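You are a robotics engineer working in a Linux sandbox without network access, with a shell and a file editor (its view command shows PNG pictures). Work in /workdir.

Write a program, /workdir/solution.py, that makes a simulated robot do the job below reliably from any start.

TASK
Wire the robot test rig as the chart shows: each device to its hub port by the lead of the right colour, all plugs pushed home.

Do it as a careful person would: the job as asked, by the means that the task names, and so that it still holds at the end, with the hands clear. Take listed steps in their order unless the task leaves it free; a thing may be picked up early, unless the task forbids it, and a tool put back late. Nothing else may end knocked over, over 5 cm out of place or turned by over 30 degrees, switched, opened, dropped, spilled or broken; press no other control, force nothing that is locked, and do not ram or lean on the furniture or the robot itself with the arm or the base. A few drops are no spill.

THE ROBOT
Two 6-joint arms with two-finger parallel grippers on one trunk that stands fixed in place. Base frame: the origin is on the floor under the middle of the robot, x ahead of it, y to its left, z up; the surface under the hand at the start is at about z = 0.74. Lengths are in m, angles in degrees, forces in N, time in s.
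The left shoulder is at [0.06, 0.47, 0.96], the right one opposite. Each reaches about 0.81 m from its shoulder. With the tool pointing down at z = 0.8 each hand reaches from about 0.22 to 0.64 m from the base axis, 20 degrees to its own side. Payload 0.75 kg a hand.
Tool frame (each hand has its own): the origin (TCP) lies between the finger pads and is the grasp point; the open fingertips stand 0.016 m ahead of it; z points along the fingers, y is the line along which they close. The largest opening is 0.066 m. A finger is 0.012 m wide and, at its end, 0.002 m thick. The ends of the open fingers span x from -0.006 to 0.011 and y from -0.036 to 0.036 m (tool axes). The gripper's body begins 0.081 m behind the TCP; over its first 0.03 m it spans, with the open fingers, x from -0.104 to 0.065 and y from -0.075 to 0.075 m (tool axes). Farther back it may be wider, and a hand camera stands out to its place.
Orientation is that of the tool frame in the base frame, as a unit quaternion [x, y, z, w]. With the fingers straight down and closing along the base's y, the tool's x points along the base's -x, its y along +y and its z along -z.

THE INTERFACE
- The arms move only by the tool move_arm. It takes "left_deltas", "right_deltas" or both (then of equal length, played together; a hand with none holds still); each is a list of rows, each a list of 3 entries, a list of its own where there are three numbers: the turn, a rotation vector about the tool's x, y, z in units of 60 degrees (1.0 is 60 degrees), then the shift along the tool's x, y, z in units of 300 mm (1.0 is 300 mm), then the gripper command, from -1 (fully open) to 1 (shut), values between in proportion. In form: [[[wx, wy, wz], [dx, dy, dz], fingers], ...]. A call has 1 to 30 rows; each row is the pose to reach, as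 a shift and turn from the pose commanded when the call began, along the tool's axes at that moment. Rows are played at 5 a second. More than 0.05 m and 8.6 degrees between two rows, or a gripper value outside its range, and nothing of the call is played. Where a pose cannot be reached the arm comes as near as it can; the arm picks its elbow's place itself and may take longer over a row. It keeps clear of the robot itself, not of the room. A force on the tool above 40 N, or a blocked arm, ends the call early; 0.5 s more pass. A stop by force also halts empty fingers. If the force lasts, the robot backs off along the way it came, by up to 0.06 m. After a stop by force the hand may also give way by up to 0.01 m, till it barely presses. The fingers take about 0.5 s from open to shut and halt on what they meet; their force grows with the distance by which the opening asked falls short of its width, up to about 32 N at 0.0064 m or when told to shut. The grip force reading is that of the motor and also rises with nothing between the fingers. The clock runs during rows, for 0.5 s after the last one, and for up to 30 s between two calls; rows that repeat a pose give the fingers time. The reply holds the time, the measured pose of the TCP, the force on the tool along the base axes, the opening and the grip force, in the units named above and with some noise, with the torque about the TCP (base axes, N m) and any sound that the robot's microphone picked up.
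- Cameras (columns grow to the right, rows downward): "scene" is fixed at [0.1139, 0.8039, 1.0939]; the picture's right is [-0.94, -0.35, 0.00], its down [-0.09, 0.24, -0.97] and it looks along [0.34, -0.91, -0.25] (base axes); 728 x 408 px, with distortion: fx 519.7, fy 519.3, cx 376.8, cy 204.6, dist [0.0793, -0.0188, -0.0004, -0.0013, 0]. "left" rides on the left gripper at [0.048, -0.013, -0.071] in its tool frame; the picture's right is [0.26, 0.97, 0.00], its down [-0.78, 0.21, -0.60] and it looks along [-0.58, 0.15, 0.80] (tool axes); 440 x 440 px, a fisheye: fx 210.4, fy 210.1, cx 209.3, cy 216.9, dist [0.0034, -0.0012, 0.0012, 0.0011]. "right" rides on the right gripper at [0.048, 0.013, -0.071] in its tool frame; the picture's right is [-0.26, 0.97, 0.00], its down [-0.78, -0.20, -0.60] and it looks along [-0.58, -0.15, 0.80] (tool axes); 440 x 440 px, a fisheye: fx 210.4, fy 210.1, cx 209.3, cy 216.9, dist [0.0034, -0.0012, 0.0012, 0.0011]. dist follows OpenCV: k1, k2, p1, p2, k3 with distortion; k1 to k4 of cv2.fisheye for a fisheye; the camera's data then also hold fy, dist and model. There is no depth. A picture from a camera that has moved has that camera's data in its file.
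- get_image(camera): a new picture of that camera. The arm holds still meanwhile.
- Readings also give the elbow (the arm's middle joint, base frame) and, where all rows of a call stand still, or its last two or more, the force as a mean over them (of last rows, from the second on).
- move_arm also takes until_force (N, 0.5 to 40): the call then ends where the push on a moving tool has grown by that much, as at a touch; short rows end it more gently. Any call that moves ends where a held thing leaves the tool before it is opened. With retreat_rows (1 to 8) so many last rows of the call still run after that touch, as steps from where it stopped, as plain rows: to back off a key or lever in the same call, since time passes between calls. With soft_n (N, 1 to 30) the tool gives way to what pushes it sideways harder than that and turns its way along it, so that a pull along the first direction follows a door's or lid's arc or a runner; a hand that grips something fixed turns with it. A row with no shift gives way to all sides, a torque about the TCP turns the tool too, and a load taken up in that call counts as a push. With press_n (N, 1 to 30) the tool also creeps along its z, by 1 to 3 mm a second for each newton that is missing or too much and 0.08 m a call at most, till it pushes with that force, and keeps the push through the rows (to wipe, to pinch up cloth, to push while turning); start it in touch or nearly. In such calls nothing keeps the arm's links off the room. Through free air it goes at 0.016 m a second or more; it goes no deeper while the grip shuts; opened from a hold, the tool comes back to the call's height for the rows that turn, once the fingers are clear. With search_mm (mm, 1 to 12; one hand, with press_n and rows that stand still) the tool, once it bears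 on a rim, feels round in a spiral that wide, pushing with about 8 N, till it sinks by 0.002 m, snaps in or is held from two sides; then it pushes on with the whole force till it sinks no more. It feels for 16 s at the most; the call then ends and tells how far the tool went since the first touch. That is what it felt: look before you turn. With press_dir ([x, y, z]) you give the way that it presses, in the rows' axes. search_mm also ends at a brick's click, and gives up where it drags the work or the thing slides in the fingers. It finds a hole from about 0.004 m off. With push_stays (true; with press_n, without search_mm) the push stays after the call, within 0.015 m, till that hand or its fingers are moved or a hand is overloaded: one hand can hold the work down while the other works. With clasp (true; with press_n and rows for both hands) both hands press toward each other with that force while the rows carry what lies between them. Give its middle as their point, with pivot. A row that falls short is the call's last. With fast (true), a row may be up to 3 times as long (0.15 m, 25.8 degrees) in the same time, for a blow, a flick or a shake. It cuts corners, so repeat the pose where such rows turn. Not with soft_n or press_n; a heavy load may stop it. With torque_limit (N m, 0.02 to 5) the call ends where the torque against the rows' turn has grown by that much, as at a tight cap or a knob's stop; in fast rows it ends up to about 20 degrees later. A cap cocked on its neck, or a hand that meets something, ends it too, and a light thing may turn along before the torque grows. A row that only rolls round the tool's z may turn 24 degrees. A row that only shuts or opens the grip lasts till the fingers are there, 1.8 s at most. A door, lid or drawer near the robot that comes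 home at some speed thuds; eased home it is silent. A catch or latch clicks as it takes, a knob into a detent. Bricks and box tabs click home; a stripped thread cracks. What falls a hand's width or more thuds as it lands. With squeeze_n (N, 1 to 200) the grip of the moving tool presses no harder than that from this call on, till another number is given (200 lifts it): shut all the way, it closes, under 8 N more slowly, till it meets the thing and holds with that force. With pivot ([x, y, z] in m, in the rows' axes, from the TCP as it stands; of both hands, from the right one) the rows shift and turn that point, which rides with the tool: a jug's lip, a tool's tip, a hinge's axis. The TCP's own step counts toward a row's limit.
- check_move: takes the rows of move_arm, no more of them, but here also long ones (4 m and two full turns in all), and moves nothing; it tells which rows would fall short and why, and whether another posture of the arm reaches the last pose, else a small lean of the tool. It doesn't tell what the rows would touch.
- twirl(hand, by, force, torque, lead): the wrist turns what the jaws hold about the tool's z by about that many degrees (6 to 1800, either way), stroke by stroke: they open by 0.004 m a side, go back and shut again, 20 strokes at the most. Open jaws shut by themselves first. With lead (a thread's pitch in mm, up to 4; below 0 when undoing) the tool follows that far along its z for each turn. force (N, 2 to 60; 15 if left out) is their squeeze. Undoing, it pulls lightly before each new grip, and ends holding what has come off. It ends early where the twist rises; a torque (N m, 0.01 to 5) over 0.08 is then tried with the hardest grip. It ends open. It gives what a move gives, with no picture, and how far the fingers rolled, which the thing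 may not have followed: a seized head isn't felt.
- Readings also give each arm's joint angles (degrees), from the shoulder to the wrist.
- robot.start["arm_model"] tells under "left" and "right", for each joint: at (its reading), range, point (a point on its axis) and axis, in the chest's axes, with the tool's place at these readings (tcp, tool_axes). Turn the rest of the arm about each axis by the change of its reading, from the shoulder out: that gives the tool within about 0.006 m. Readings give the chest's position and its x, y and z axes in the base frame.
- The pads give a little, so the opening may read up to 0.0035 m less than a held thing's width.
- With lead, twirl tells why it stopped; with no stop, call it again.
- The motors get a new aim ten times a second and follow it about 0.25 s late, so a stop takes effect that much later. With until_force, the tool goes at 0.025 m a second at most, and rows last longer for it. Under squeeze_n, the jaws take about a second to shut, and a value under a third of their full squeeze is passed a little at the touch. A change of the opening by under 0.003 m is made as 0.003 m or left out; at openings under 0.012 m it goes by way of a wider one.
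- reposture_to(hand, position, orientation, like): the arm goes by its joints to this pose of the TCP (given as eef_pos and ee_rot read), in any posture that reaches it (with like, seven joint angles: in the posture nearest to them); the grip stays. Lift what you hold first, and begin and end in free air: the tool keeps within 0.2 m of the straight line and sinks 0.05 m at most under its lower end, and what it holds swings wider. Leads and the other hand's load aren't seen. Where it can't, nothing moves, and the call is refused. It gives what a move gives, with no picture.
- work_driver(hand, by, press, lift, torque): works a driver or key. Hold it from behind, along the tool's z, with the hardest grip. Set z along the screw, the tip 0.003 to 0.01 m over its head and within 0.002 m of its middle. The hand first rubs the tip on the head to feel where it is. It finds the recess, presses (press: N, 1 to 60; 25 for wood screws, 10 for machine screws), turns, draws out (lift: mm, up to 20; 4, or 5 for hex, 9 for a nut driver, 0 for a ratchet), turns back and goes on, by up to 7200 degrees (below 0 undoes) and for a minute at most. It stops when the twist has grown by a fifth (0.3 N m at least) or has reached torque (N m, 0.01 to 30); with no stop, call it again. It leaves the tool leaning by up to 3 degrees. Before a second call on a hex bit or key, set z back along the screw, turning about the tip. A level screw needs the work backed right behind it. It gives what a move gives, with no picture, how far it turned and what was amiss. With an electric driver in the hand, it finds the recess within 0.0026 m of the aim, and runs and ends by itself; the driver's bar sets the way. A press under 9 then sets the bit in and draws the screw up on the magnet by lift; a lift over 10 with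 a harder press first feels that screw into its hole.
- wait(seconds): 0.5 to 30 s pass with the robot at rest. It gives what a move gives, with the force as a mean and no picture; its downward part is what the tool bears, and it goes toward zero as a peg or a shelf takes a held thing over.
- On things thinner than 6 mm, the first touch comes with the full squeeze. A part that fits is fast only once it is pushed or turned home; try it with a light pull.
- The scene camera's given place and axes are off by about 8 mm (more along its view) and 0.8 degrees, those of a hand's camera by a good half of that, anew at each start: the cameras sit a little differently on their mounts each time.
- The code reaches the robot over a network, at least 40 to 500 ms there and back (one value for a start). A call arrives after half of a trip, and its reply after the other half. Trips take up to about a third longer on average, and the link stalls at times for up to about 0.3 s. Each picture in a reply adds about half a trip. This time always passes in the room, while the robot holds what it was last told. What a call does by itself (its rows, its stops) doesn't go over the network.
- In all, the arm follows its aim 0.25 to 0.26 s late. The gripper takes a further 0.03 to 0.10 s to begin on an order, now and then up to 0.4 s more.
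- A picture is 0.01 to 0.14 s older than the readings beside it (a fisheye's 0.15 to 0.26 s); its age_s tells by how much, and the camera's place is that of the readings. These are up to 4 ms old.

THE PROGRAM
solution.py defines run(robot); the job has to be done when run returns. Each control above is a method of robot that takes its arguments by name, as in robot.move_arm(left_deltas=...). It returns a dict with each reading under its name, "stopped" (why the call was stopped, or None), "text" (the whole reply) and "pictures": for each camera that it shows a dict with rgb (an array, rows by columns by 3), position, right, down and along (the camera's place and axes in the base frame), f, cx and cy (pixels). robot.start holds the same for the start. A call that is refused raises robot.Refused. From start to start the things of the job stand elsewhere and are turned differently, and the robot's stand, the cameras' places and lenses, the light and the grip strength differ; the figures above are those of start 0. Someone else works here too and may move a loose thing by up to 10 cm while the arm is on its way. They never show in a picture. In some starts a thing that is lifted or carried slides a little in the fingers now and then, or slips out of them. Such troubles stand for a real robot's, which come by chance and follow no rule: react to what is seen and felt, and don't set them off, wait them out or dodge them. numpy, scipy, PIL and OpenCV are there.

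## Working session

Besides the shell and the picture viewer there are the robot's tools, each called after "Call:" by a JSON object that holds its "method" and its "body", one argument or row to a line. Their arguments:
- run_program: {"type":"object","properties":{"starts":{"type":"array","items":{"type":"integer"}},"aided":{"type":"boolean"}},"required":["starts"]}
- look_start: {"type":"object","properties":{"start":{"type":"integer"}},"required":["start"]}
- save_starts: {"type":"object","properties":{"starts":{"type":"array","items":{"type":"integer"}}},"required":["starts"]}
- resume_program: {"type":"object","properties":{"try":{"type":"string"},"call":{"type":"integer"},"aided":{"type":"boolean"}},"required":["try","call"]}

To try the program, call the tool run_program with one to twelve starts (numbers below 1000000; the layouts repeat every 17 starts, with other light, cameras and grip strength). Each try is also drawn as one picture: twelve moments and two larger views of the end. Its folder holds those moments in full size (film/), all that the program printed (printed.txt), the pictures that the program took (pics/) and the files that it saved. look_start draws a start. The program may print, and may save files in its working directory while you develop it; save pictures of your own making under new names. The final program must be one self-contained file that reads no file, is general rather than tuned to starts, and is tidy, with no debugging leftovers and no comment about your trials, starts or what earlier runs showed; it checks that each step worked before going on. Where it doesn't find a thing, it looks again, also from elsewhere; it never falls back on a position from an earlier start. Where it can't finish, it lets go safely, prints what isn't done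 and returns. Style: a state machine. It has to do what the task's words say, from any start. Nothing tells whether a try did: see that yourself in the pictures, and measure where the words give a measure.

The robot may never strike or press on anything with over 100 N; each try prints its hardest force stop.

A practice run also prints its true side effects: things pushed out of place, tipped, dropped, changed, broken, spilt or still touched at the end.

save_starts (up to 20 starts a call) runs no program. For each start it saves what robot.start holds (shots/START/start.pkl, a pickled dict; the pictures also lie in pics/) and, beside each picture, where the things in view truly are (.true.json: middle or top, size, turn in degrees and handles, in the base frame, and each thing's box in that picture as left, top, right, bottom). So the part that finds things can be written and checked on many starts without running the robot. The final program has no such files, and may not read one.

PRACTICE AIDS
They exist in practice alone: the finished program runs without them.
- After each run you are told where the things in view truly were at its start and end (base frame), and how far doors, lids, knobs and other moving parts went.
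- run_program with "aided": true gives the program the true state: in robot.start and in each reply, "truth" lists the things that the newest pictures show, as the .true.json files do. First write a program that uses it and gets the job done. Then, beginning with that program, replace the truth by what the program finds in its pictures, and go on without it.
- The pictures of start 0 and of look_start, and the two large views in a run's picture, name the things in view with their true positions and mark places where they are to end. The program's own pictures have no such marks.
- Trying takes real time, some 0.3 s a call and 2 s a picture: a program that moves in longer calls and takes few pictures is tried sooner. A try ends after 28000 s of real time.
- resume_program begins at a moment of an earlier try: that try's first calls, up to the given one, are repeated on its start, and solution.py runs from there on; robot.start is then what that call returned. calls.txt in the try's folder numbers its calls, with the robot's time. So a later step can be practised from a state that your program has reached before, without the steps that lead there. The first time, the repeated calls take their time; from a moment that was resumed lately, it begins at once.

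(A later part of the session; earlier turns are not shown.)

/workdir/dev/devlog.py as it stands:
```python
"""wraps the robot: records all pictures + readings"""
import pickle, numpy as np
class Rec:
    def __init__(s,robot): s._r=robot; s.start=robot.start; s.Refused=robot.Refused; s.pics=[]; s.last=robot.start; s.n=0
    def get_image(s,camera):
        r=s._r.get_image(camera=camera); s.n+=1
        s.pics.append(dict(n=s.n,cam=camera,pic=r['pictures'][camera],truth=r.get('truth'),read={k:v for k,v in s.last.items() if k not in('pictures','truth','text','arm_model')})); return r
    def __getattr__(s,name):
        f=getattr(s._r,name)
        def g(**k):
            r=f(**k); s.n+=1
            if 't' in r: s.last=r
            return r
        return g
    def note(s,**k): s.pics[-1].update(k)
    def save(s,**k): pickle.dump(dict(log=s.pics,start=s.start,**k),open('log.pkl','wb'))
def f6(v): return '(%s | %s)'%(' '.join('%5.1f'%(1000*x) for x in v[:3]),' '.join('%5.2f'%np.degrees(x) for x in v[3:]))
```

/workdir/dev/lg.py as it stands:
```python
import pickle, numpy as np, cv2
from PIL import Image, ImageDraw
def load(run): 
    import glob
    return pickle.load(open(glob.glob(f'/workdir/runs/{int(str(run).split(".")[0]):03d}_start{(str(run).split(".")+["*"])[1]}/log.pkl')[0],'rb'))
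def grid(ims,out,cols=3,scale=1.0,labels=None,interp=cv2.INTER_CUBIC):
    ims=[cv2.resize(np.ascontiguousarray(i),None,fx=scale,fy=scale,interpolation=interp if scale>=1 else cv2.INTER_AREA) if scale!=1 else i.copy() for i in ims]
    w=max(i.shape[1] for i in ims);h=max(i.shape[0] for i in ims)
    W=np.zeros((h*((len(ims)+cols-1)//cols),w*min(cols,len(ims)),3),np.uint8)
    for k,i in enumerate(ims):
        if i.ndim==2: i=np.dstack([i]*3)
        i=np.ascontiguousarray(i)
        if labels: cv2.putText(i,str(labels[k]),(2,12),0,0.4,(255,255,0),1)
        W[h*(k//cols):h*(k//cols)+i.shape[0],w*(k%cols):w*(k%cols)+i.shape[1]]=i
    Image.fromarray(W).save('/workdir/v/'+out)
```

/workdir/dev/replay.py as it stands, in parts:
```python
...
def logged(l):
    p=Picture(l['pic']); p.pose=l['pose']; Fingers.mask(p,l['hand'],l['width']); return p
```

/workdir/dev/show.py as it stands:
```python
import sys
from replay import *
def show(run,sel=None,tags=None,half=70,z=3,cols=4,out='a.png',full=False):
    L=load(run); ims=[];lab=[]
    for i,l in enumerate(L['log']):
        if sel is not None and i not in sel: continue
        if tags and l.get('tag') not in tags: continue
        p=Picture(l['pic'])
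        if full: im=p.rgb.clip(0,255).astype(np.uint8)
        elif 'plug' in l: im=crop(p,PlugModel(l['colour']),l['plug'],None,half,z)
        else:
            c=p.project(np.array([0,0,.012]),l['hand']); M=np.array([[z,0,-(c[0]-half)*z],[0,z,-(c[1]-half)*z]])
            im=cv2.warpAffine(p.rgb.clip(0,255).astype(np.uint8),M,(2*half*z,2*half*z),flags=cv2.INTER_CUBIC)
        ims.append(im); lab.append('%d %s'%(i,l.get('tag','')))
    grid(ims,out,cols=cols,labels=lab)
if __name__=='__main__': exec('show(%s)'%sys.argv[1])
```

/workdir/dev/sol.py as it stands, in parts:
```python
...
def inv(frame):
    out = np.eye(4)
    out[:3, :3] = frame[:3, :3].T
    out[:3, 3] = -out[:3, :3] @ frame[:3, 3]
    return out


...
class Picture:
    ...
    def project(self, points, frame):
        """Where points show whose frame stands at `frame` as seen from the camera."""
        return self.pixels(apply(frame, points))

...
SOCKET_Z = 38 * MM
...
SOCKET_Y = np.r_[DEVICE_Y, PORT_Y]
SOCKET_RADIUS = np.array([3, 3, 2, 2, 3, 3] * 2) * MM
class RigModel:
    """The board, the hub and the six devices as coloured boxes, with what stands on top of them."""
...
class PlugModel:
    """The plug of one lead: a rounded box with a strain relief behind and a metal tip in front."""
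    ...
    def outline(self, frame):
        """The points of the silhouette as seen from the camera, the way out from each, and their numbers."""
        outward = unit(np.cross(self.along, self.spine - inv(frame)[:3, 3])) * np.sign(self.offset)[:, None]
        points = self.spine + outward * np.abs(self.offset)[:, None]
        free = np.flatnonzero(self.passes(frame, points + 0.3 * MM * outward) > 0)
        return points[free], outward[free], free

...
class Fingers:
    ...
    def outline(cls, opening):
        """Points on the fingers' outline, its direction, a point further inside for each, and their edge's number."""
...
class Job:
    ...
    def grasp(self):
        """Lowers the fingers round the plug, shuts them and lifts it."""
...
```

View /workdir/v/a.png

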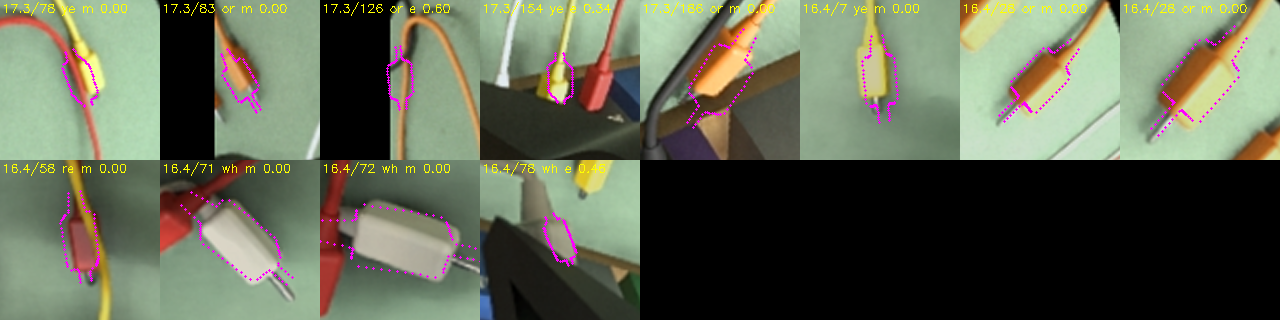

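Call:
{"method": "run_program", "body": {
  "starts": [19,20,21,23],
  "aided": true
}}

```text
start 19: the program ran to its end; ended at 942 s after 585 calls; force stops 0; side effects: none; picture: runs/018_start19/film.png
truly, at the start (base frame, m): red lead middle [0.307, 0.207, 0.743]; red plug middle [0.41, 0.241, 0.747], turned -88.0 degrees; red plug middle [0.413, 0.179, 0.747], turned -88.0 degrees; yellow lead middle [0.286, 0.354, 0.743]; yellow plug middle [0.393, 0.34, 0.747], turned -114.0 degrees; yellow plug middle [0.368, 0.283, 0.747], turned -114.0 degrees; white lead middle [0.352, 0.056, 0.743]; white plug middle [0.436, 0.128, 0.747], turned -66.0 degrees; white plug middle [0.461, 0.071, 0.747], turned -66.0 degrees; orange lead middle [0.258, -0.032, 0.743]; orange plug middle [0.369, -0.034, 0.747], turned -108.0 degrees; orange plug middle [0.35, -0.094, 0.747], turned -108.0 degrees; blue lead middle [0.288, -0.308, 0.743]; blue plug middle [0.396, -0.31, 0.748], turned -109.0 degrees; blue plug middle [0.378, -0.37, 0.747], turned -107.0 degrees; black lead middle [0.315, -0.269, 0.744]
truly, at the end (base frame, m): red lead middle [0.39, 0.218, 0.763]; red plug middle [0.475, 0.335, 0.778], turned -90.0 degrees; red plug middle [0.475, 0.101, 0.778], turned -92.0 degrees; yellow lead middle [0.383, 0.157, 0.763]; yellow plug middle [0.475, 0.255, 0.779], turned -90.0 degrees; yellow plug middle [0.475, 0.06, 0.778], turned -90.0 degrees; white lead middle [0.378, 0.098, 0.759]; white plug middle [0.477, 0.175, 0.778], turned -90.0 degrees; white plug middle [0.477, 0.02, 0.778], turned -91.0 degrees; orange lead middle [0.378, -0.096, 0.758]; orange plug middle [0.477, -0.02, 0.778], turned -90.0 degrees; orange plug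 middle [0.477, -0.175, 0.778], turned -90.0 degrees; blue lead middle [0.401, -0.153, 0.765]; blue plug middle [0.475, -0.255, 0.778], turned -90.0 degrees; blue plug middle [0.475, -0.061, 0.778], turned 142.0 degrees; black lead middle [0.393, -0.213, 0.76]
filled 12 real 567 s t 942.4 {'grasp': 25, 'set_down': 13, 'enter': 13, 'push': 13, 'tug': 3, 'inspect': 2, 'retake': 1} pops 0

start 20: the program ran to its end; ended at 797 s after 496 calls; force stops 0; side effects: none; picture: runs/018_start20/film.png
truly, at the start (base frame, m): red lead middle [0.284, 0.254, 0.743]; red plug middle [0.392, 0.266, 0.747], turned -100.0 degrees; red plug middle [0.381, 0.205, 0.747], turned -100.0 degrees; yellow lead middle [0.339, 0.416, 0.743]; yellow plug middle [0.447, 0.408, 0.747], turned -111.0 degrees; yellow plug middle [0.425, 0.35, 0.747], turned -111.0 degrees; white lead middle [0.399, 0.026, 0.743]; white plug middle [0.47, 0.109, 0.747], turned -54.0 degrees; white plug middle [0.506, 0.058, 0.747], turned -54.0 degrees; orange lead middle [0.35, -0.073, 0.744]; orange plug middle [0.433, 0.0, 0.747], turned -62.0 degrees; orange plug middle [0.458, -0.052, 0.747], turned -64.0 degrees; blue lead middle [0.408, -0.332, 0.743]; blue plug middle [0.495, -0.266, 0.747], turned -69.0 degrees; blue plug middle [0.517, -0.324, 0.747], turned -69.0 degrees; black lead middle [0.357, -0.113, 0.744]
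truly, at the end (base frame, m): red lead middle [0.441, 0.267, 0.762]; red plug middle [0.525, 0.385, 0.778], turned -90.0 degrees; red plug middle [0.525, 0.15, 0.778], turned -90.0 degrees; yellow lead middle [0.433, 0.207, 0.762]; yellow plug middle [0.525, 0.305, 0.778], turned -90.0 degrees; yellow plug middle [0.525, 0.11, 0.778], turned -90.0 degrees; white lead middle [0.428, 0.152, 0.759]; white plug middle [0.527, 0.225, 0.778], turned -90.0 degrees; white plug middle [0.527, 0.07, 0.778], turned -91.0 degrees; orange lead middle [0.428, -0.047, 0.76]; orange plug middle [0.527, 0.03, 0.778], turned -89.0 degrees; orange plug middle [0.527, -0.125, 0.778], turned -90.0 degrees; blue lead middle [0.433, -0.108, 0.761]; blue plug middle [0.524, -0.011, 0.778], turned -87.0 degrees; blue plug middle [0.525, -0.205, 0.778], turned -90.0 degrees; black lead middle [0.442, -0.168, 0.759]
filled 12 real 489 s t 796.9 {'grasp': 22, 'set_down': 10, 'tug': 3, 'enter': 12, 'push': 12, 'search': 1, 'inspect': 1} pops 0

start 21: the program ran to its end; ended at 949 s after 492 calls; force stops 0; side effects: none; picture: runs/018_start21/film.png
truly, at the start (base frame, m): red lead middle [0.38, 0.124, 0.743]; red plug middle [0.469, 0.187, 0.747], turned -71.0 degrees; red plug middle [0.489, 0.129, 0.747], turned -71.0 degrees; yellow lead middle [0.273, 0.25, 0.743]; yellow plug middle [0.363, 0.31, 0.747], turned -73.0 degrees; yellow plug middle [0.382, 0.25, 0.747], turned -73.0 degrees; white lead middle [0.357, 0.045, 0.743]; white plug middle [0.463, 0.076, 0.747], turned -90.0 degrees; white plug middle [0.463, 0.014, 0.747], turned -90.0 degrees; orange lead middle [0.291, -0.122, 0.743]; orange plug middle [0.389, -0.07, 0.747], turned -78.0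 degrees; orange plug middle [0.401, -0.13, 0.747], turned -77.0 degrees; blue lead middle [0.386, -0.338, 0.743]; blue plug middle [0.493, -0.361, 0.747], turned -119.0 degrees; blue plug middle [0.463, -0.415, 0.747], turned -119.0 degrees; black lead middle [0.389, -0.183, 0.743]
truly, at the end (base frame, m): red lead middle [0.441, 0.168, 0.762]; red plug middle [0.525, 0.285, 0.778], turned -90.0 degrees; red plug middle [0.525, 0.051, 0.778], turned -92.0 degrees; yellow lead middle [0.433, 0.109, 0.762]; yellow plug middle [0.525, 0.205, 0.778], turned -90.0 degrees; yellow plug middle [0.524, 0.011, 0.778], turned -93.0 degrees; white lead middle [0.428, 0.048, 0.759]; white plug middle [0.527, 0.125, 0.778], turned -90.0 degrees; white plug middle [0.527, -0.03, 0.778], turned -91.0 degrees; orange lead middle [0.428, -0.147, 0.759]; orange plug middle [0.527, -0.07, 0.778], turned -90.0 degrees; orange plug middle [0.527, -0.225, 0.778], turned -90.0 degrees; blue lead middle [0.433, -0.207, 0.762]; blue plug middle [0.525, -0.11, 0.778], turned -90.0 degrees; blue plug middle [0.525, -0.305, 0.778], turned -90.0 degrees; black lead middle [0.441, -0.267, 0.763]
filled 12 real 521 s t 949.1 {'search': 3, 'grasp': 21, 'set_down': 9, 'enter': 12, 'push': 12, 'tug': 1, 'inspect': 1} pops 0

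start 23: the program ran to its end; ended at 1408 s after 853 calls; force stops 9, the hardest at 40 N; side effects: none; picture: runs/018_start23/film.png
truly, at the start (base frame, m): red lead middle [0.389, 0.204, 0.744]; red plug middle [0.501, 0.213, 0.747], turned -99.0 degrees; red plug middle [0.482, 0.154, 0.747], turned -100.0 degrees; yellow lead middle [0.36, 0.265, 0.744]; yellow plug middle [0.433, 0.344, 0.747], turned -57.0 degrees; yellow plug middle [0.466, 0.292, 0.747], turned -62.0 degrees; white lead middle [0.349, 0.105, 0.743]; white plug middle [0.46, 0.102, 0.747], turned -108.0 degrees; white plug middle [0.441, 0.043, 0.747], turned -108.0 degrees; orange lead middle [0.393, -0.056, 0.743]; orange plug middle [0.495, -0.015, 0.747], turned -85.0 degrees; orange plug middle [0.501, -0.077, 0.747], turned -85.0 degrees; blue lead middle [0.405, -0.301, 0.743]; blue plug middle [0.512, -0.285, 0.747], turned -98.0 degrees; blue plug middle [0.504, -0.346, 0.747], turned -98.0 degrees; black lead middle [0.404, -0.212, 0.743]
truly, at the end (base frame, m): red lead middle [0.463, 0.194, 0.768]; red plug middle [0.524, 0.333, 0.778], turned -86.0 degrees; red plug middle [0.525, 0.1, 0.778], turned -90.0 degrees; yellow lead middle [0.436, 0.164, 0.772]; yellow plug middle [0.449, 0.278, 0.751], turned -56.0 degrees; yellow plug middle [0.524, 0.061, 0.778], turned -93.0 degrees; white lead middle [0.428, 0.098, 0.759]; white plug middle [0.527, 0.175, 0.778], turned -90.0 degrees; white plug middle [0.527, 0.02, 0.778], turned -90.0 degrees; orange lead middle [0.428, -0.098, 0.759]; orange plug middle [0.527, -0.02, 0.778], turned -89.0 degrees; orange plug middle [0.527, -0.175, 0.778], turned -90.0 degrees; blue lead middle [0.433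, -0.16, 0.761]; blue plug middle [0.524, -0.061, 0.778], turned -88.0 degrees; blue plug middle [0.525, -0.255, 0.778], turned -90.0 degrees; black lead middle [0.441, -0.217, 0.761]
Not done: the yellow lead is not plugged in at both ends.
filled 11 real 835 s t 1408.1 {'grasp': 35, 'set_down': 24, 'search': 2, 'enter': 23, 'push': 23, 'tug': 1, 'inspect': 1} pops 0
```

```bash
cd /workdir; cp dev/sol.py dev/sol_run18.py; cat > dev/st.sh <<'EOF'
# brief state log: sh st.sh 018_start23
grep -v '^      tip' /workdir/runs/$1/states.txt | grep -v 'hold True\|room \[20. 20.\] covered False\|^withdraw\|^carry\|^release\|^grasp.*width 1[23]' | cut -c1-105
EOF
sh dev/st.sh 018_start23 | awk '/yellow -> 7/{f=1} f' | head -90
```

```text
choose [c427-427 p86-85] yellow -> 7 lane -inf at [454.3 383.9] 79
approach [c427-429 p86-86] left pitch 20 roll -10 cost 14 at [454.3 383.9] 80 sock 7
enter [c438-442 p89-88] [ 2.2 -0.  -0.3]
    ! 444 None snap [-14.6   1.   -1.3]
push [c442-445 p89-88] 
choose [c450-450 p90-89] yellow -> 1 lane -inf at [410.  410.4] 71
approach [c450-452 p90-90] left pitch 15 roll 0 cost 1 at [410.  410.4] 71 sock 1
choose [c452-452 p91-90] 
search [c452-458 p91-93] yellow
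choose [c458-458 p94-93] yellow -> 1 lane -inf at [405.3 337. ] 88
approach [c458-460 p94-94] left pitch 15 roll 0 cost 1 at [404.9 336.2] 87 sock 1
enter [c469-473 p97-96] [3.1 0.1 0.8]
push [c473-480 p97-96] 
set_down [c480-482 p97-96] at [448.3 248.8] 35
choose [c486-486 p98-97] yellow -> 1 lane -inf at [466.2 284.9] 38
approach [c486-488 p98-98] left pitch 15 roll 0 cost 1 at [465.5 285. ] 37 sock 1
enter [c497-501 p101-100] [4.2 0.2 2.2]
    ! 506 stopped in row 4 (left hand): the force on the tool passed its limit a None [-4.2  1.8  7.7]
push [c501-507 p101-100] 
set_down [c507-509 p101-100] at [413.5 291.1] 35
choose [c513-513 p102-101] yellow -> 1 lane -inf at [416.2 299.1] 68
approach [c513-515 p102-102] left pitch 15 roll 0 cost 1 at [414.7 300.6] 61 sock 1
enter [c524-528 p105-104] [4.4 0.7 2.1]
    ! 533 stopped in row 3 (left hand): the force on the tool passed its limit a None [-5.   2.3  8.4]
push [c528-534 p105-104] 
set_down [c534-536 p105-104] at [448.9 255.4] 35
choose [c540-540 p106-105] yellow -> 1 lane -inf at [458.4 284.7] 39
approach [c540-542 p106-106] left pitch 15 roll 0 cost 1 at [458.1 285.1] 38 sock 1
enter [c551-555 p109-108] [3.9 0.2 2. ]
push [c555-562 p109-108] 
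set_down [c562-564 p109-108] at [408.1 289.9] 35
choose [c568-568 p110-109] yellow -> 1 lane -inf at [410.1 297.3] 68
approach [c568-570 p110-110] left pitch 15 roll 0 cost 1 at [409.2 299. ] 62 sock 1
enter [c579-583 p113-112] [3.6 0.6 2.3]
push [c583-590 p113-112] 
set_down [c590-592 p113-112] at [448.5 255.2] 35
choose [c596-596 p114-113] yellow -> 1 lane -inf at [457.4 280.5] 36
approach [c596-598 p114-114] left pitch 15 roll 0 cost 1 at [457.6 281.1] 35 sock 1
enter [c607-611 p117-116] [4.8 0.6 2.2]
    ! 617 stopped in row 3 (left hand): the force on the tool passed its limit a None [-4.6  2.2  8.5]
push [c611-618 p117-116] 
set_down [c618-620 p117-116] at [424.7 304. ] 35
choose [c624-624 p118-117] yellow -> 1 lane -inf at [422.8 304.3] 63
approach [c624-626 p118-118] left pitch 15 roll 0 cost 1 at [422. 306.] 57 sock 1
enter [c635-639 p121-120] [5.5 0.8 2.1]
    ! 644 stopped in row 4 (left hand): the force on the tool passed its limit a None [-4.6  1.   8.3]
push [c639-645 p121-120] 
set_down [c645-647 p121-120] at [448.6 256.1] 35
choose [c651-651 p122-121] yellow -> 1 lane -inf at [455.2 280. ] 35
approach [c651-653 p122-122] left pitch 15 roll 0 cost 1 at [454.9 280.2] 34 sock 1
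enter [c662-666 p125-124] [ 4.  -0.1  2.2]
    ! 672 stopped in row 2 (left hand): the force on the tool passed its limit a None [-3.2  0.8  8. ]
push [c666-673 p125-124] 
set_down [c673-675 p125-124] at [448.7 230.7] 18
choose [c679-679 p126-125] yellow -> 1 lane -inf at [463.2 273. ] 30
approach [c679-681 p126-126] left pitch 15 roll 0 cost 1 at [462.7 272.8] 27 sock 1
    hold False ( -1.4   0.0  -0.4 |  0.00  0.32  0.00) -> ( -1.4   0.0  -0.4 |  0.00  0.32  0.00) 13.0
set_down [c688-690 p128-127] at [431.5 297.7] 35
choose [c694-694 p129-128] yellow -> 1 lane -inf at [433.8 300.9] 58
approach [c694-696 p129-129] left pitch 15 roll 0 cost 1 at [433.  302.6] 51 sock 1
enter [c705-709 p132-131] [4.3 0.9 2. ]
    ! 715 stopped in row 3 (left hand): the force on the tool passed its limit a None [-4.1  1.2  9.4]
push [c709-716 p132-131] 
set_down [c716-718 p132-131] at [447.7 255.6] 33
choose [c722-722 p133-132] yellow -> 1 lane -inf at [456.4 282.6] 38
approach [c722-724 p133-133] left pitch 15 roll 0 cost 1 at [456.5 283. ] 36 sock 1
    hold False ( -0.3   0.0   0.2 |  0.00  0.43  0.00) -> ( -0.3   0.0   0.2 |  0.00  0.43  0.00) 12.8
set_down [c731-733 p135-134] at [437.8 314.9] 35
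choose [c737-737 p136-135] yellow -> 1 lane -inf at [435.7 313.4] 61
approach [c737-739 p136-136] left pitch 15 roll 0 cost 1 at [434.7 314.5] 57 sock 1
enter [c748-753 p139-138] [4.2 0.2 1.6]
    ! 759 stopped in row 3 (left hand): the force on the tool passed its limit a None [-4.9  1.6  8.1]
push [c753-760 p139-138] 
set_down [c760-762 p139-138] at [448.2 261.7] 35
choose [c766-766 p140-139] yellow -> 1 lane -inf at [452.9 279.3] 36
approach [c766-768 p140-140] left pitch 15 roll 0 cost 1 at [452.3 279.7] 35 sock 1
enter [c777-781 p143-142] [4.2 0.2 2.4]
    ! 787 stopped in row 3 (left hand): the force on the tool passed its limit a None [-6.5  2.4  9.4]
push [c781-788 p143-142] 
set_down [c788-790 p143-142] at [448.3 237.9] 21
choose [c794-794 p144-143] yellow -> 1 lane -inf at [459.9 276.6] 29
approach [c794-796 p144-144] left pitch 15 roll 0 cost 1 at [459.7 276.2] 29 sock 1
    hold False ( -0.0   0.0   0.4 |  0.00 -0.20  0.00) -> ( -0.0   0.0   0.4 |  0.00 -0.20  0.00) 12.8
set_down [c803-805 p146-145] at [432.5 304.2] 35
choose [c809-809 p147-146] yellow -> 1 lane -inf at [431.3 304.5] 60
approach [c809-811 p147-147] left pitch 15 roll 0 cost 1 at [430.5 306.4] 54 sock 1
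enter [c820-824 p150-149] [4.4 1.6 1.9]
    ! 830 stopped in row 3 (left hand): the force on the tool passed its limit a None [-5.1  2.1  8.7]
push [c824-831 p150-149] 
set_down [c831-833 p150-149] at [448.2 254.8] 35
```

View /workdir/runs/018_start23/film.png

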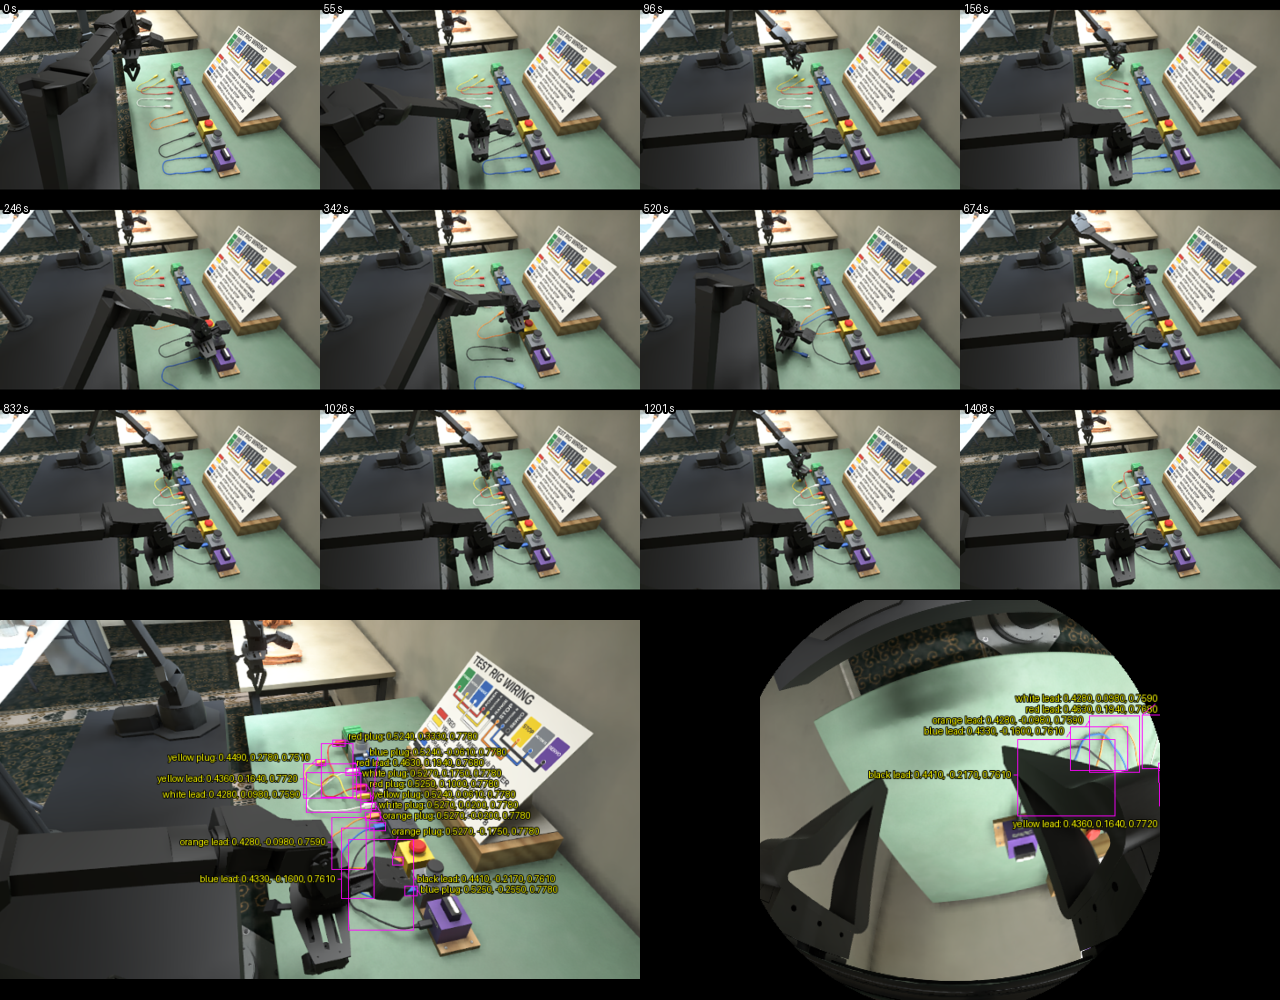

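```bash
cd /workdir/runs/018_start23; grep -A12 'carry \[c467\|carry \[c495\|carry \[c549\|carry \[c633' states.txt | cut -c1-130; grep -B3 'carry \[c467\|carry \[c495\|carry \[c549\|carry \[c633' states.txt | grep hold; cd ../../dev; cat > t_ent.py <<'EOF'
import sys
from replay import *
def ent(run,sel,half=70,z=4,cols=3):
    L=load(run); ims=[];lab=[]
    for i in sel:
        l=L['log'][i]; p=logged(l); m=PlugModel(l['colour']); fr=l['plug']
        c=p.project(np.array([.02,0,0]),fr); M=np.array([[z,0,-(c[0]-half)*z],[0,z,-(c[1]-half)*z]])
        im=cv2.warpAffine((p.rgb*1.4).clip(0,255).astype(np.uint8),M,(2*half*z,2*half*z),flags=cv2.INTER_CUBIC)
        def dots(px,col):
            for q in px: cv2.circle(im,tuple(int(round(v)) for v in M@[*q,1]),1,col,-1)
        dots(p.project(m.outline(fr)[0],fr),(255,0,255))
        a=np.arange(0,6.28,.3); k=l['socket']; R=inv(p.pose)@l['rig']
        dots(p.project(np.stack([0*a,SOCKET_Y[k]+SOCKET_RADIUS[k]*np.cos(a),SOCKET_Z+SOCKET_RADIUS[k]*np.sin(a)],1),R),(0,255,255))
        dots(p.project(RigModel().points,R),(0,255,0))
        ims.append(im); lab.append('%d %s fit %s'%(i,l['tag'],l['rigfit']))
    grid(ims,'a.png',cols=cols,labels=lab)
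exec('ent(%s)'%sys.argv[1])
EOF
python t_ent.py "'18.23',[96,100,104,108,120,88]"
```

```text
carry [c467-469 p96-96] 
enter [c469-473 p97-96] [3.1 0.1 0.8]
      tip [4.9 0.  0.6] [-17.5   4.1   4.2] 12.8
      tip [5.5 0.1 0.4] [-27.1   5.4   4.7] 12.8
      tip [5.9 0.1 0.3] [-30.2   4.4   3.8] 12.8
      tip [ 6.  -0.1  0.2] [-30.7   4.1   4.2] 12.8
      tip [ 6.3 -0.1  0.1] [-33.6   2.4   3.6] 12.8
      tip [6.9 0.1 0.1] [-34.2   3.2   4.4] 12.8
      tip [-24.5   1.   -0.2] [ 5.4 -2.9 -1.5] 12.8
push [c473-480 p97-96] 
set_down [c480-482 p97-96] at [448.3 248.8] 35
withdraw [c482-486 p97-97] 
choose [c486-486 p98-97] yellow -> 1 lane -inf at [466.2 284.9] 38
--
carry [c495-497 p100-100] 
enter [c497-501 p101-100] [4.2 0.2 2.2]
      tip [4.9 0.2 1.8] [-20.6   5.1   2.5] 12.8
      tip [5.4 0.1 1.7] [-25.5   3.3   2.4] 12.8
      tip [5.4 0.  1.6] [-31.    4.2   4.5] 12.8
      tip [ 5.5 -0.   1.5] [-37.4   5.4   4.8] 12.8
    ! 506 stopped in row 4 (left hand): the force on the tool passed its limit a None [-4.2  1.8  7.7]
      tip [5.2 0.4 1.4] [-4.2  1.8  7.7] 12.8
      tip [-21.8   1.7   4.4] [ 5.  -1.7 -3.1] 12.8
push [c501-507 p101-100] 
set_down [c507-509 p101-100] at [413.5 291.1] 35
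withdraw [c509-513 p101-101] 
choose [c513-513 p102-101] yellow -> 1 lane -inf at [416.2 299.1] 68
--
carry [c549-551 p108-108] 
enter [c551-555 p109-108] [3.9 0.2 2. ]
      tip [4.8 0.1 1.5] [-17.6   3.8   2.9] 12.8
      tip [5.1 0.  1.3] [-21.7   3.6   3.4] 12.8
      tip [5.3 0.1 1.3] [-29.5   4.4   4.9] 12.8
      tip [ 5.  -0.1  1.3] [-34.6   4.7   5.6] 12.8
      tip [ 5.1 -0.1  1.2] [-33.4   5.1   5.8] 12.8
      tip [ 5.2 -0.2  1.1] [-36.8   3.7   5.5] 12.8
      tip [-25.2   0.5   1.1] [ 4.3 -3.1 -2.6] 12.8
push [c555-562 p109-108] 
set_down [c562-564 p109-108] at [408.1 289.9] 35
withdraw [c564-568 p109-109] 
choose [c568-568 p110-109] yellow -> 1 lane -inf at [410.1 297.3] 68
--
carry [c633-635 p120-120] 
enter [c635-639 p121-120] [5.5 0.8 2.1]
      tip [6.5 0.5 1.7] [-19.8   4.2   2.4] 12.8
      tip [7.  0.4 1.5] [-24.    5.    2.4] 12.8
      tip [7.3 0.2 1.2] [-29.    4.3   5.9] 12.8
      tip [7.4 0.1 1.2] [-34.4   4.9   5.3] 12.8
    ! 644 stopped in row 4 (left hand): the force on the tool passed its limit a None [-4.6  1.   8.3]
      tip [7.1 0.4 1.4] [-4.6  1.   8.3] 12.8
      tip [-24.1   1.4   1.3] [ 5.8 -1.9 -2.4] 12.8
push [c639-645 p121-120] 
set_down [c645-647 p121-120] at [448.6 256.1] 35
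withdraw [c647-651 p121-121] 
choose [c651-651 p122-121] yellow -> 1 lane -inf at [455.2 280. ] 35
    hold True (  0.8   0.0   0.4 |  0.00 -0.19  0.00) -> ( -0.7   0.2   0.2 | -0.01  0.00  0.38) 12.8
    hold True ( -0.7   0.2   0.2 | -0.01  0.00  0.38) -> ( -1.1   0.3   0.8 | -0.04 -0.32  0.59) 13.0
    hold True ( -0.5   0.0   0.9 |  0.00 -0.14  0.00) -> (  2.7   0.7   1.1 |  0.05  0.05 -0.47) 12.8
    hold True (  2.7   0.7   1.1 |  0.05  0.05 -0.47) -> (  3.3   0.5   1.0 | -0.04  0.06 -0.09) 12.8
    hold True ( -0.2   0.0  -0.0 |  0.00  0.10  0.00) -> (  1.5   0.5   0.0 |  0.15  0.49 -0.96) 12.8
    hold True (  1.5   0.5   0.0 |  0.15  0.49 -0.96) -> (  1.4   0.6   0.1 |  0.09  0.42 -0.77) 12.8
    hold True (  0.4   0.0   1.3 |  0.00 -0.13  0.00) -> ( -0.9   0.1   1.3 |  0.06 -0.08 -0.31) 13.0
    hold True ( -0.9   0.1   1.3 |  0.06 -0.08 -0.31) -> (  0.6   0.6   0.9 |  0.09  0.34 -0.48) 13.0
```

View /workdir/v/a.png

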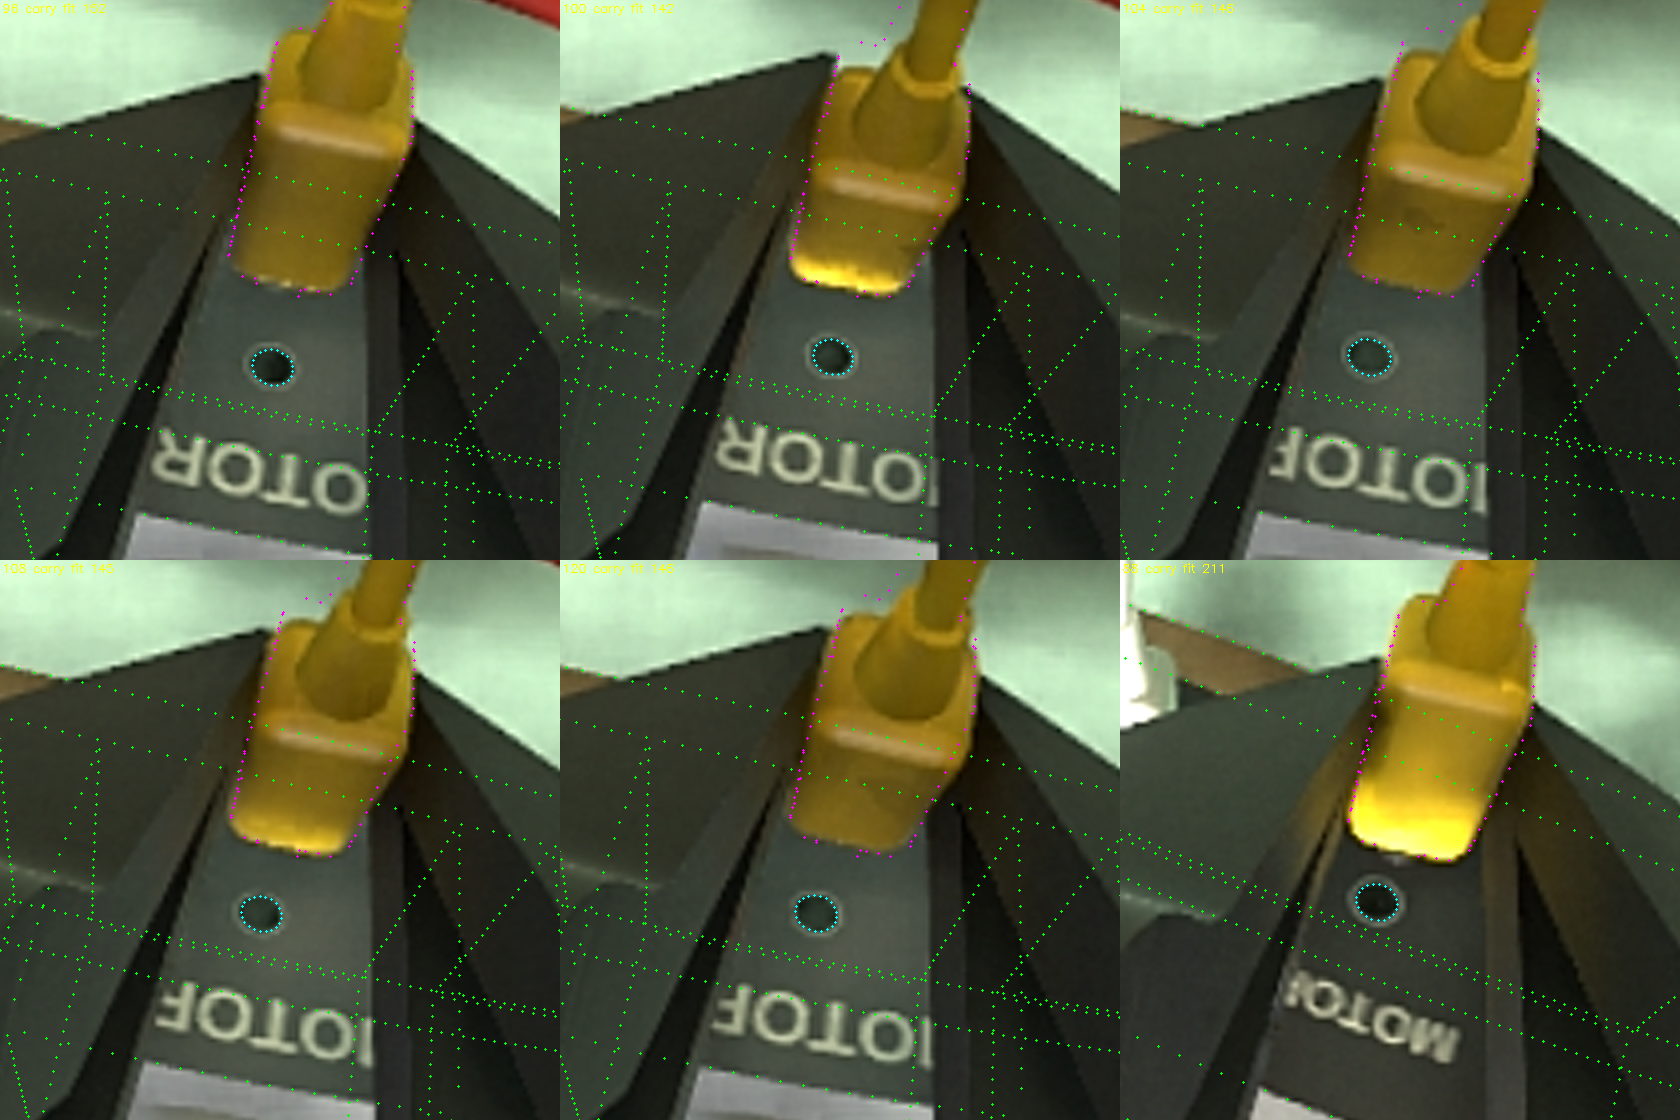

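```bash
cd /workdir/dev; cat > t1.py <<'EOF'
from replay import *
L=load('18.23')
for i in(88,94,95,96,98,99,100,103,104,108):
    l=L['log'][i]
    print(i,l['tag'],[{k:v for k,v in t.items() if k not in('box','boxes','name')} for t in l['truth'] if t['name']=='yellow plug'])
EOF
python t1.py; python show.py "'18.23',[94,97,98,102,106,126],full=True,cols=3"
```

```text
88 carry [{'centre': [0.4, 0.337, 0.749], 'size': [0.014, 0.014, 0.048], 'yaw': -5.0, 'tilt': 81, 'foot_top_z': [0.739, 0.76]}, {'centre': [0.499, 0.06, 0.78], 'size': [0.014, 0.014, 0.048], 'yaw': -89.0, 'tilt': 90, 'foot_top_z': [0.771, 0.788]}]
94 approach [{'centre': [0.401, 0.336, 0.749], 'size': [0.014, 0.014, 0.048], 'yaw': -2.0, 'tilt': 82, 'foot_top_z': [0.739, 0.759]}, {'centre': [0.524, 0.061, 0.778], 'size': [0.014, 0.014, 0.048], 'yaw': -93.0, 'tilt': 90, 'foot_top_z': [0.77, 0.786]}]
95 grasp [{'centre': [0.402, 0.335, 0.797], 'size': [0.014, 0.014, 0.048], 'yaw': -2.0, 'tilt': 83, 'foot_top_z': [0.788, 0.807]}, {'centre': [0.524, 0.061, 0.778], 'size': [0.014, 0.014, 0.048], 'yaw': -93.0, 'tilt': 90, 'foot_top_z': [0.77, 0.786]}]
96 carry [{'centre': [0.496, 0.252, 0.781], 'size': [0.014, 0.014, 0.048], 'yaw': -90.0, 'tilt': 83, 'foot_top_z': [0.771, 0.791]}, {'centre': [0.524, 0.061, 0.778], 'size': [0.014, 0.014, 0.048], 'yaw': -93.0, 'tilt': 90, 'foot_top_z': [0.77, 0.786]}]
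98 approach [{'centre': [0.461, 0.285, 0.751], 'size': [0.014, 0.014, 0.048], 'yaw': -53.0, 'tilt': 71, 'foot_top_z': [0.737, 0.766]}, {'centre': [0.524, 0.061, 0.778], 'size': [0.014, 0.014, 0.048], 'yaw': -93.0, 'tilt': 90, 'foot_top_z': [0.77, 0.786]}]
99 grasp [{'centre': [0.463, 0.287, 0.798], 'size': [0.014, 0.014, 0.048], 'yaw': -52.0, 'tilt': 73, 'foot_top_z': [0.784, 0.812]}, {'centre': [0.524, 0.061, 0.778], 'size': [0.014, 0.014, 0.048], 'yaw': -93.0, 'tilt': 90, 'foot_top_z': [0.77, 0.786]}]
100 carry [{'centre': [0.496, 0.252, 0.783], 'size': [0.014, 0.014, 0.048], 'yaw': -89.0, 'tilt': 73, 'foot_top_z': [0.769, 0.797]}, {'centre': [0.524, 0.061, 0.778], 'size': [0.014, 0.014, 0.048], 'yaw': -93.0, 'tilt': 90, 'foot_top_z': [0.77, 0.786]}]
103 grasp [{'centre': [0.409, 0.298, 0.8], 'size': [0.014, 0.014, 0.048], 'yaw': -29.0, 'tilt': 73, 'foot_top_z': [0.787, 0.814]}, {'centre': [0.524, 0.061, 0.778], 'size': [0.014, 0.014, 0.048], 'yaw': -93.0, 'tilt': 90, 'foot_top_z': [0.77, 0.786]}]
104 carry [{'centre': [0.497, 0.254, 0.783], 'size': [0.014, 0.014, 0.048], 'yaw': -90.0, 'tilt': 73, 'foot_top_z': [0.769, 0.796]}, {'centre': [0.524, 0.061, 0.778], 'size': [0.014, 0.014, 0.048], 'yaw': -93.0, 'tilt': 90, 'foot_top_z': [0.77, 0.786]}]
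108 carry [{'centre': [0.496, 0.253, 0.783], 'size': [0.014, 0.014, 0.048], 'yaw': -89.0, 'tilt': 75, 'foot_top_z': [0.77, 0.796]}, {'centre': [0.524, 0.061, 0.778], 'size': [0.014, 0.014, 0.048], 'yaw': -93.0, 'tilt': 90, 'foot_top_z': [0.77, 0.786]}]
```

View /workdir/v/a.png

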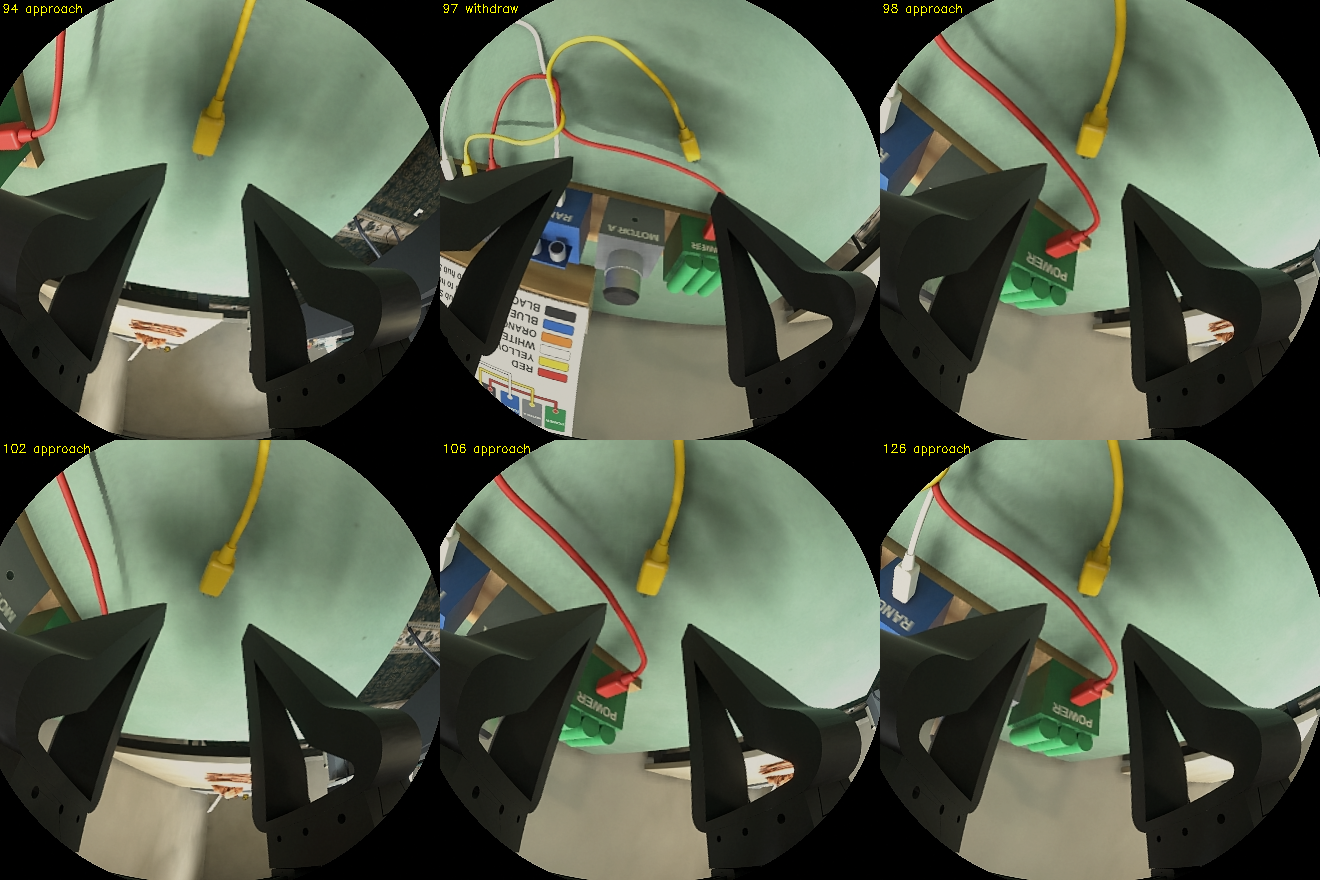

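```bash
cd /workdir/dev; cat > t_tilt.py <<'EOF'
from replay import *
import glob,sys
D=[]
for d in sorted(glob.glob('/workdir/runs/01[4-9]_*')+glob.glob('/workdir/runs/0[2-9]*')):
    n=d.split('/')[-1]; run='%d.%s'%(int(n[:3]),n.split('start')[1])
    try: L=load(run)
    except Exception: continue
    for i,l in enumerate(L['log']):
        if 'plug' not in l or not l.get('truth'): continue
        P=l['pose']@l['plug']
        T=[t for t in l['truth'] if t['name']==l['colour']+' plug' and np.linalg.norm(np.array(t['centre'])-P[:3,3])<0.015]
        if not T: continue
        t=T[0]; D.append(dict(run=run,i=i,l={k:v for k,v in l.items() if k not in('truth','read')},t=t,est=np.degrees(np.arccos(-P[2,0]))))
pickle.dump(D,open('/tmp/hand.pkl','wb'))
print(len(D)); e=np.array([d['t']['tilt']-d['est'] for d in D]); print(np.percentile(e,[1,5,25,50,75,95,99]))
for d in D:
    if abs(d['t']['tilt']-d['est'])>3: print(d['run'],d['i'],d['l']['tag'],d['l']['colour'],d['t']['tilt'],round(d['est'],1),d['l']['socket'])
EOF
python t_tilt.py
```

```text
450
[-17.9253931  -13.73208048  -0.25309178   0.27862174   0.80937392
   1.95364312   3.95707001]
14.0 39 grasp white 93 89.8 2
14.0 40 carry white 94 90.2 2
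14.0 61 carry yellow 94 90.2 7
14.0 95 grasp yellow 96 89.4 7
14.0 96 carry yellow 97 90.6 7
14.0 118 grasp orange 86 89.3 3
14.0 119 carry orange 86 90.1 3
14.0 132 enter orange 95 90.1 9
14.0 133 enter orange 95 89.9 9
14.0 136 grasp orange 85 89.4 3
14.0 141 carry orange 94 90.8 9
14.0 144 grasp orange 85 89.3 3
14.0 145 carry orange 86 89.9 3
14.0 146 enter orange 86 89.8 3
16.1 36 enter white 86 90.9 8
16.2 61 grasp blue 79 89.7 10
16.2 62 carry blue 80 90.6 10
16.4 73 grasp red 79 89.2 6
16.5 60 carry orange 93 89.5 9
16.6 58 grasp red 94 90.4 6
16.6 59 carry red 94 90.6 6
16.6 63 carry red 85 90.3 0
17.2 137 grasp blue 83 89.8 10
17.2 138 carry blue 83 90.0 10
17.3 73 carry red 93 89.7 0
18.19 42 carry orange 95 90.9 9
18.19 95 grasp yellow 87 90.1 1
18.19 96 carry yellow 86 89.8 1
18.23 95 grasp yellow 83 89.9 1
18.23 96 carry yellow 83 90.3 1
18.23 99 grasp yellow 73 89.6 1
18.23 100 carry yellow 73 89.8 1
18.23 103 grasp yellow 73 89.8 1
18.23 104 carry yellow 73 89.8 1
18.23 107 grasp yellow 75 89.8 1
18.23 108 carry yellow 75 90.1 1
18.23 111 grasp yellow 74 89.3 1
18.23 112 carry yellow 75 90.4 1
18.23 115 grasp yellow 70 89.7 1
18.23 116 carry yellow 70 90.2 1
18.23 119 grasp yellow 72 90.0 1
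18.23 120 carry yellow 72 89.5 1
18.23 123 grasp yellow 72 89.9 1
18.23 124 carry yellow 72 89.7 1
18.23 127 grasp yellow 66 89.9 1
18.23 130 grasp yellow 72 89.4 1
18.23 131 carry yellow 73 90.5 1
18.23 134 grasp yellow 67 89.9 1
18.23 137 grasp yellow 77 89.2 1
18.23 138 carry yellow 78 90.4 1
18.23 141 grasp yellow 73 89.6 1
18.23 142 carry yellow 74 90.4 1
18.23 145 grasp yellow 72 89.7 1
18.23 148 grasp yellow 75 90.2 1
18.23 149 carry yellow 74 89.4 1
```

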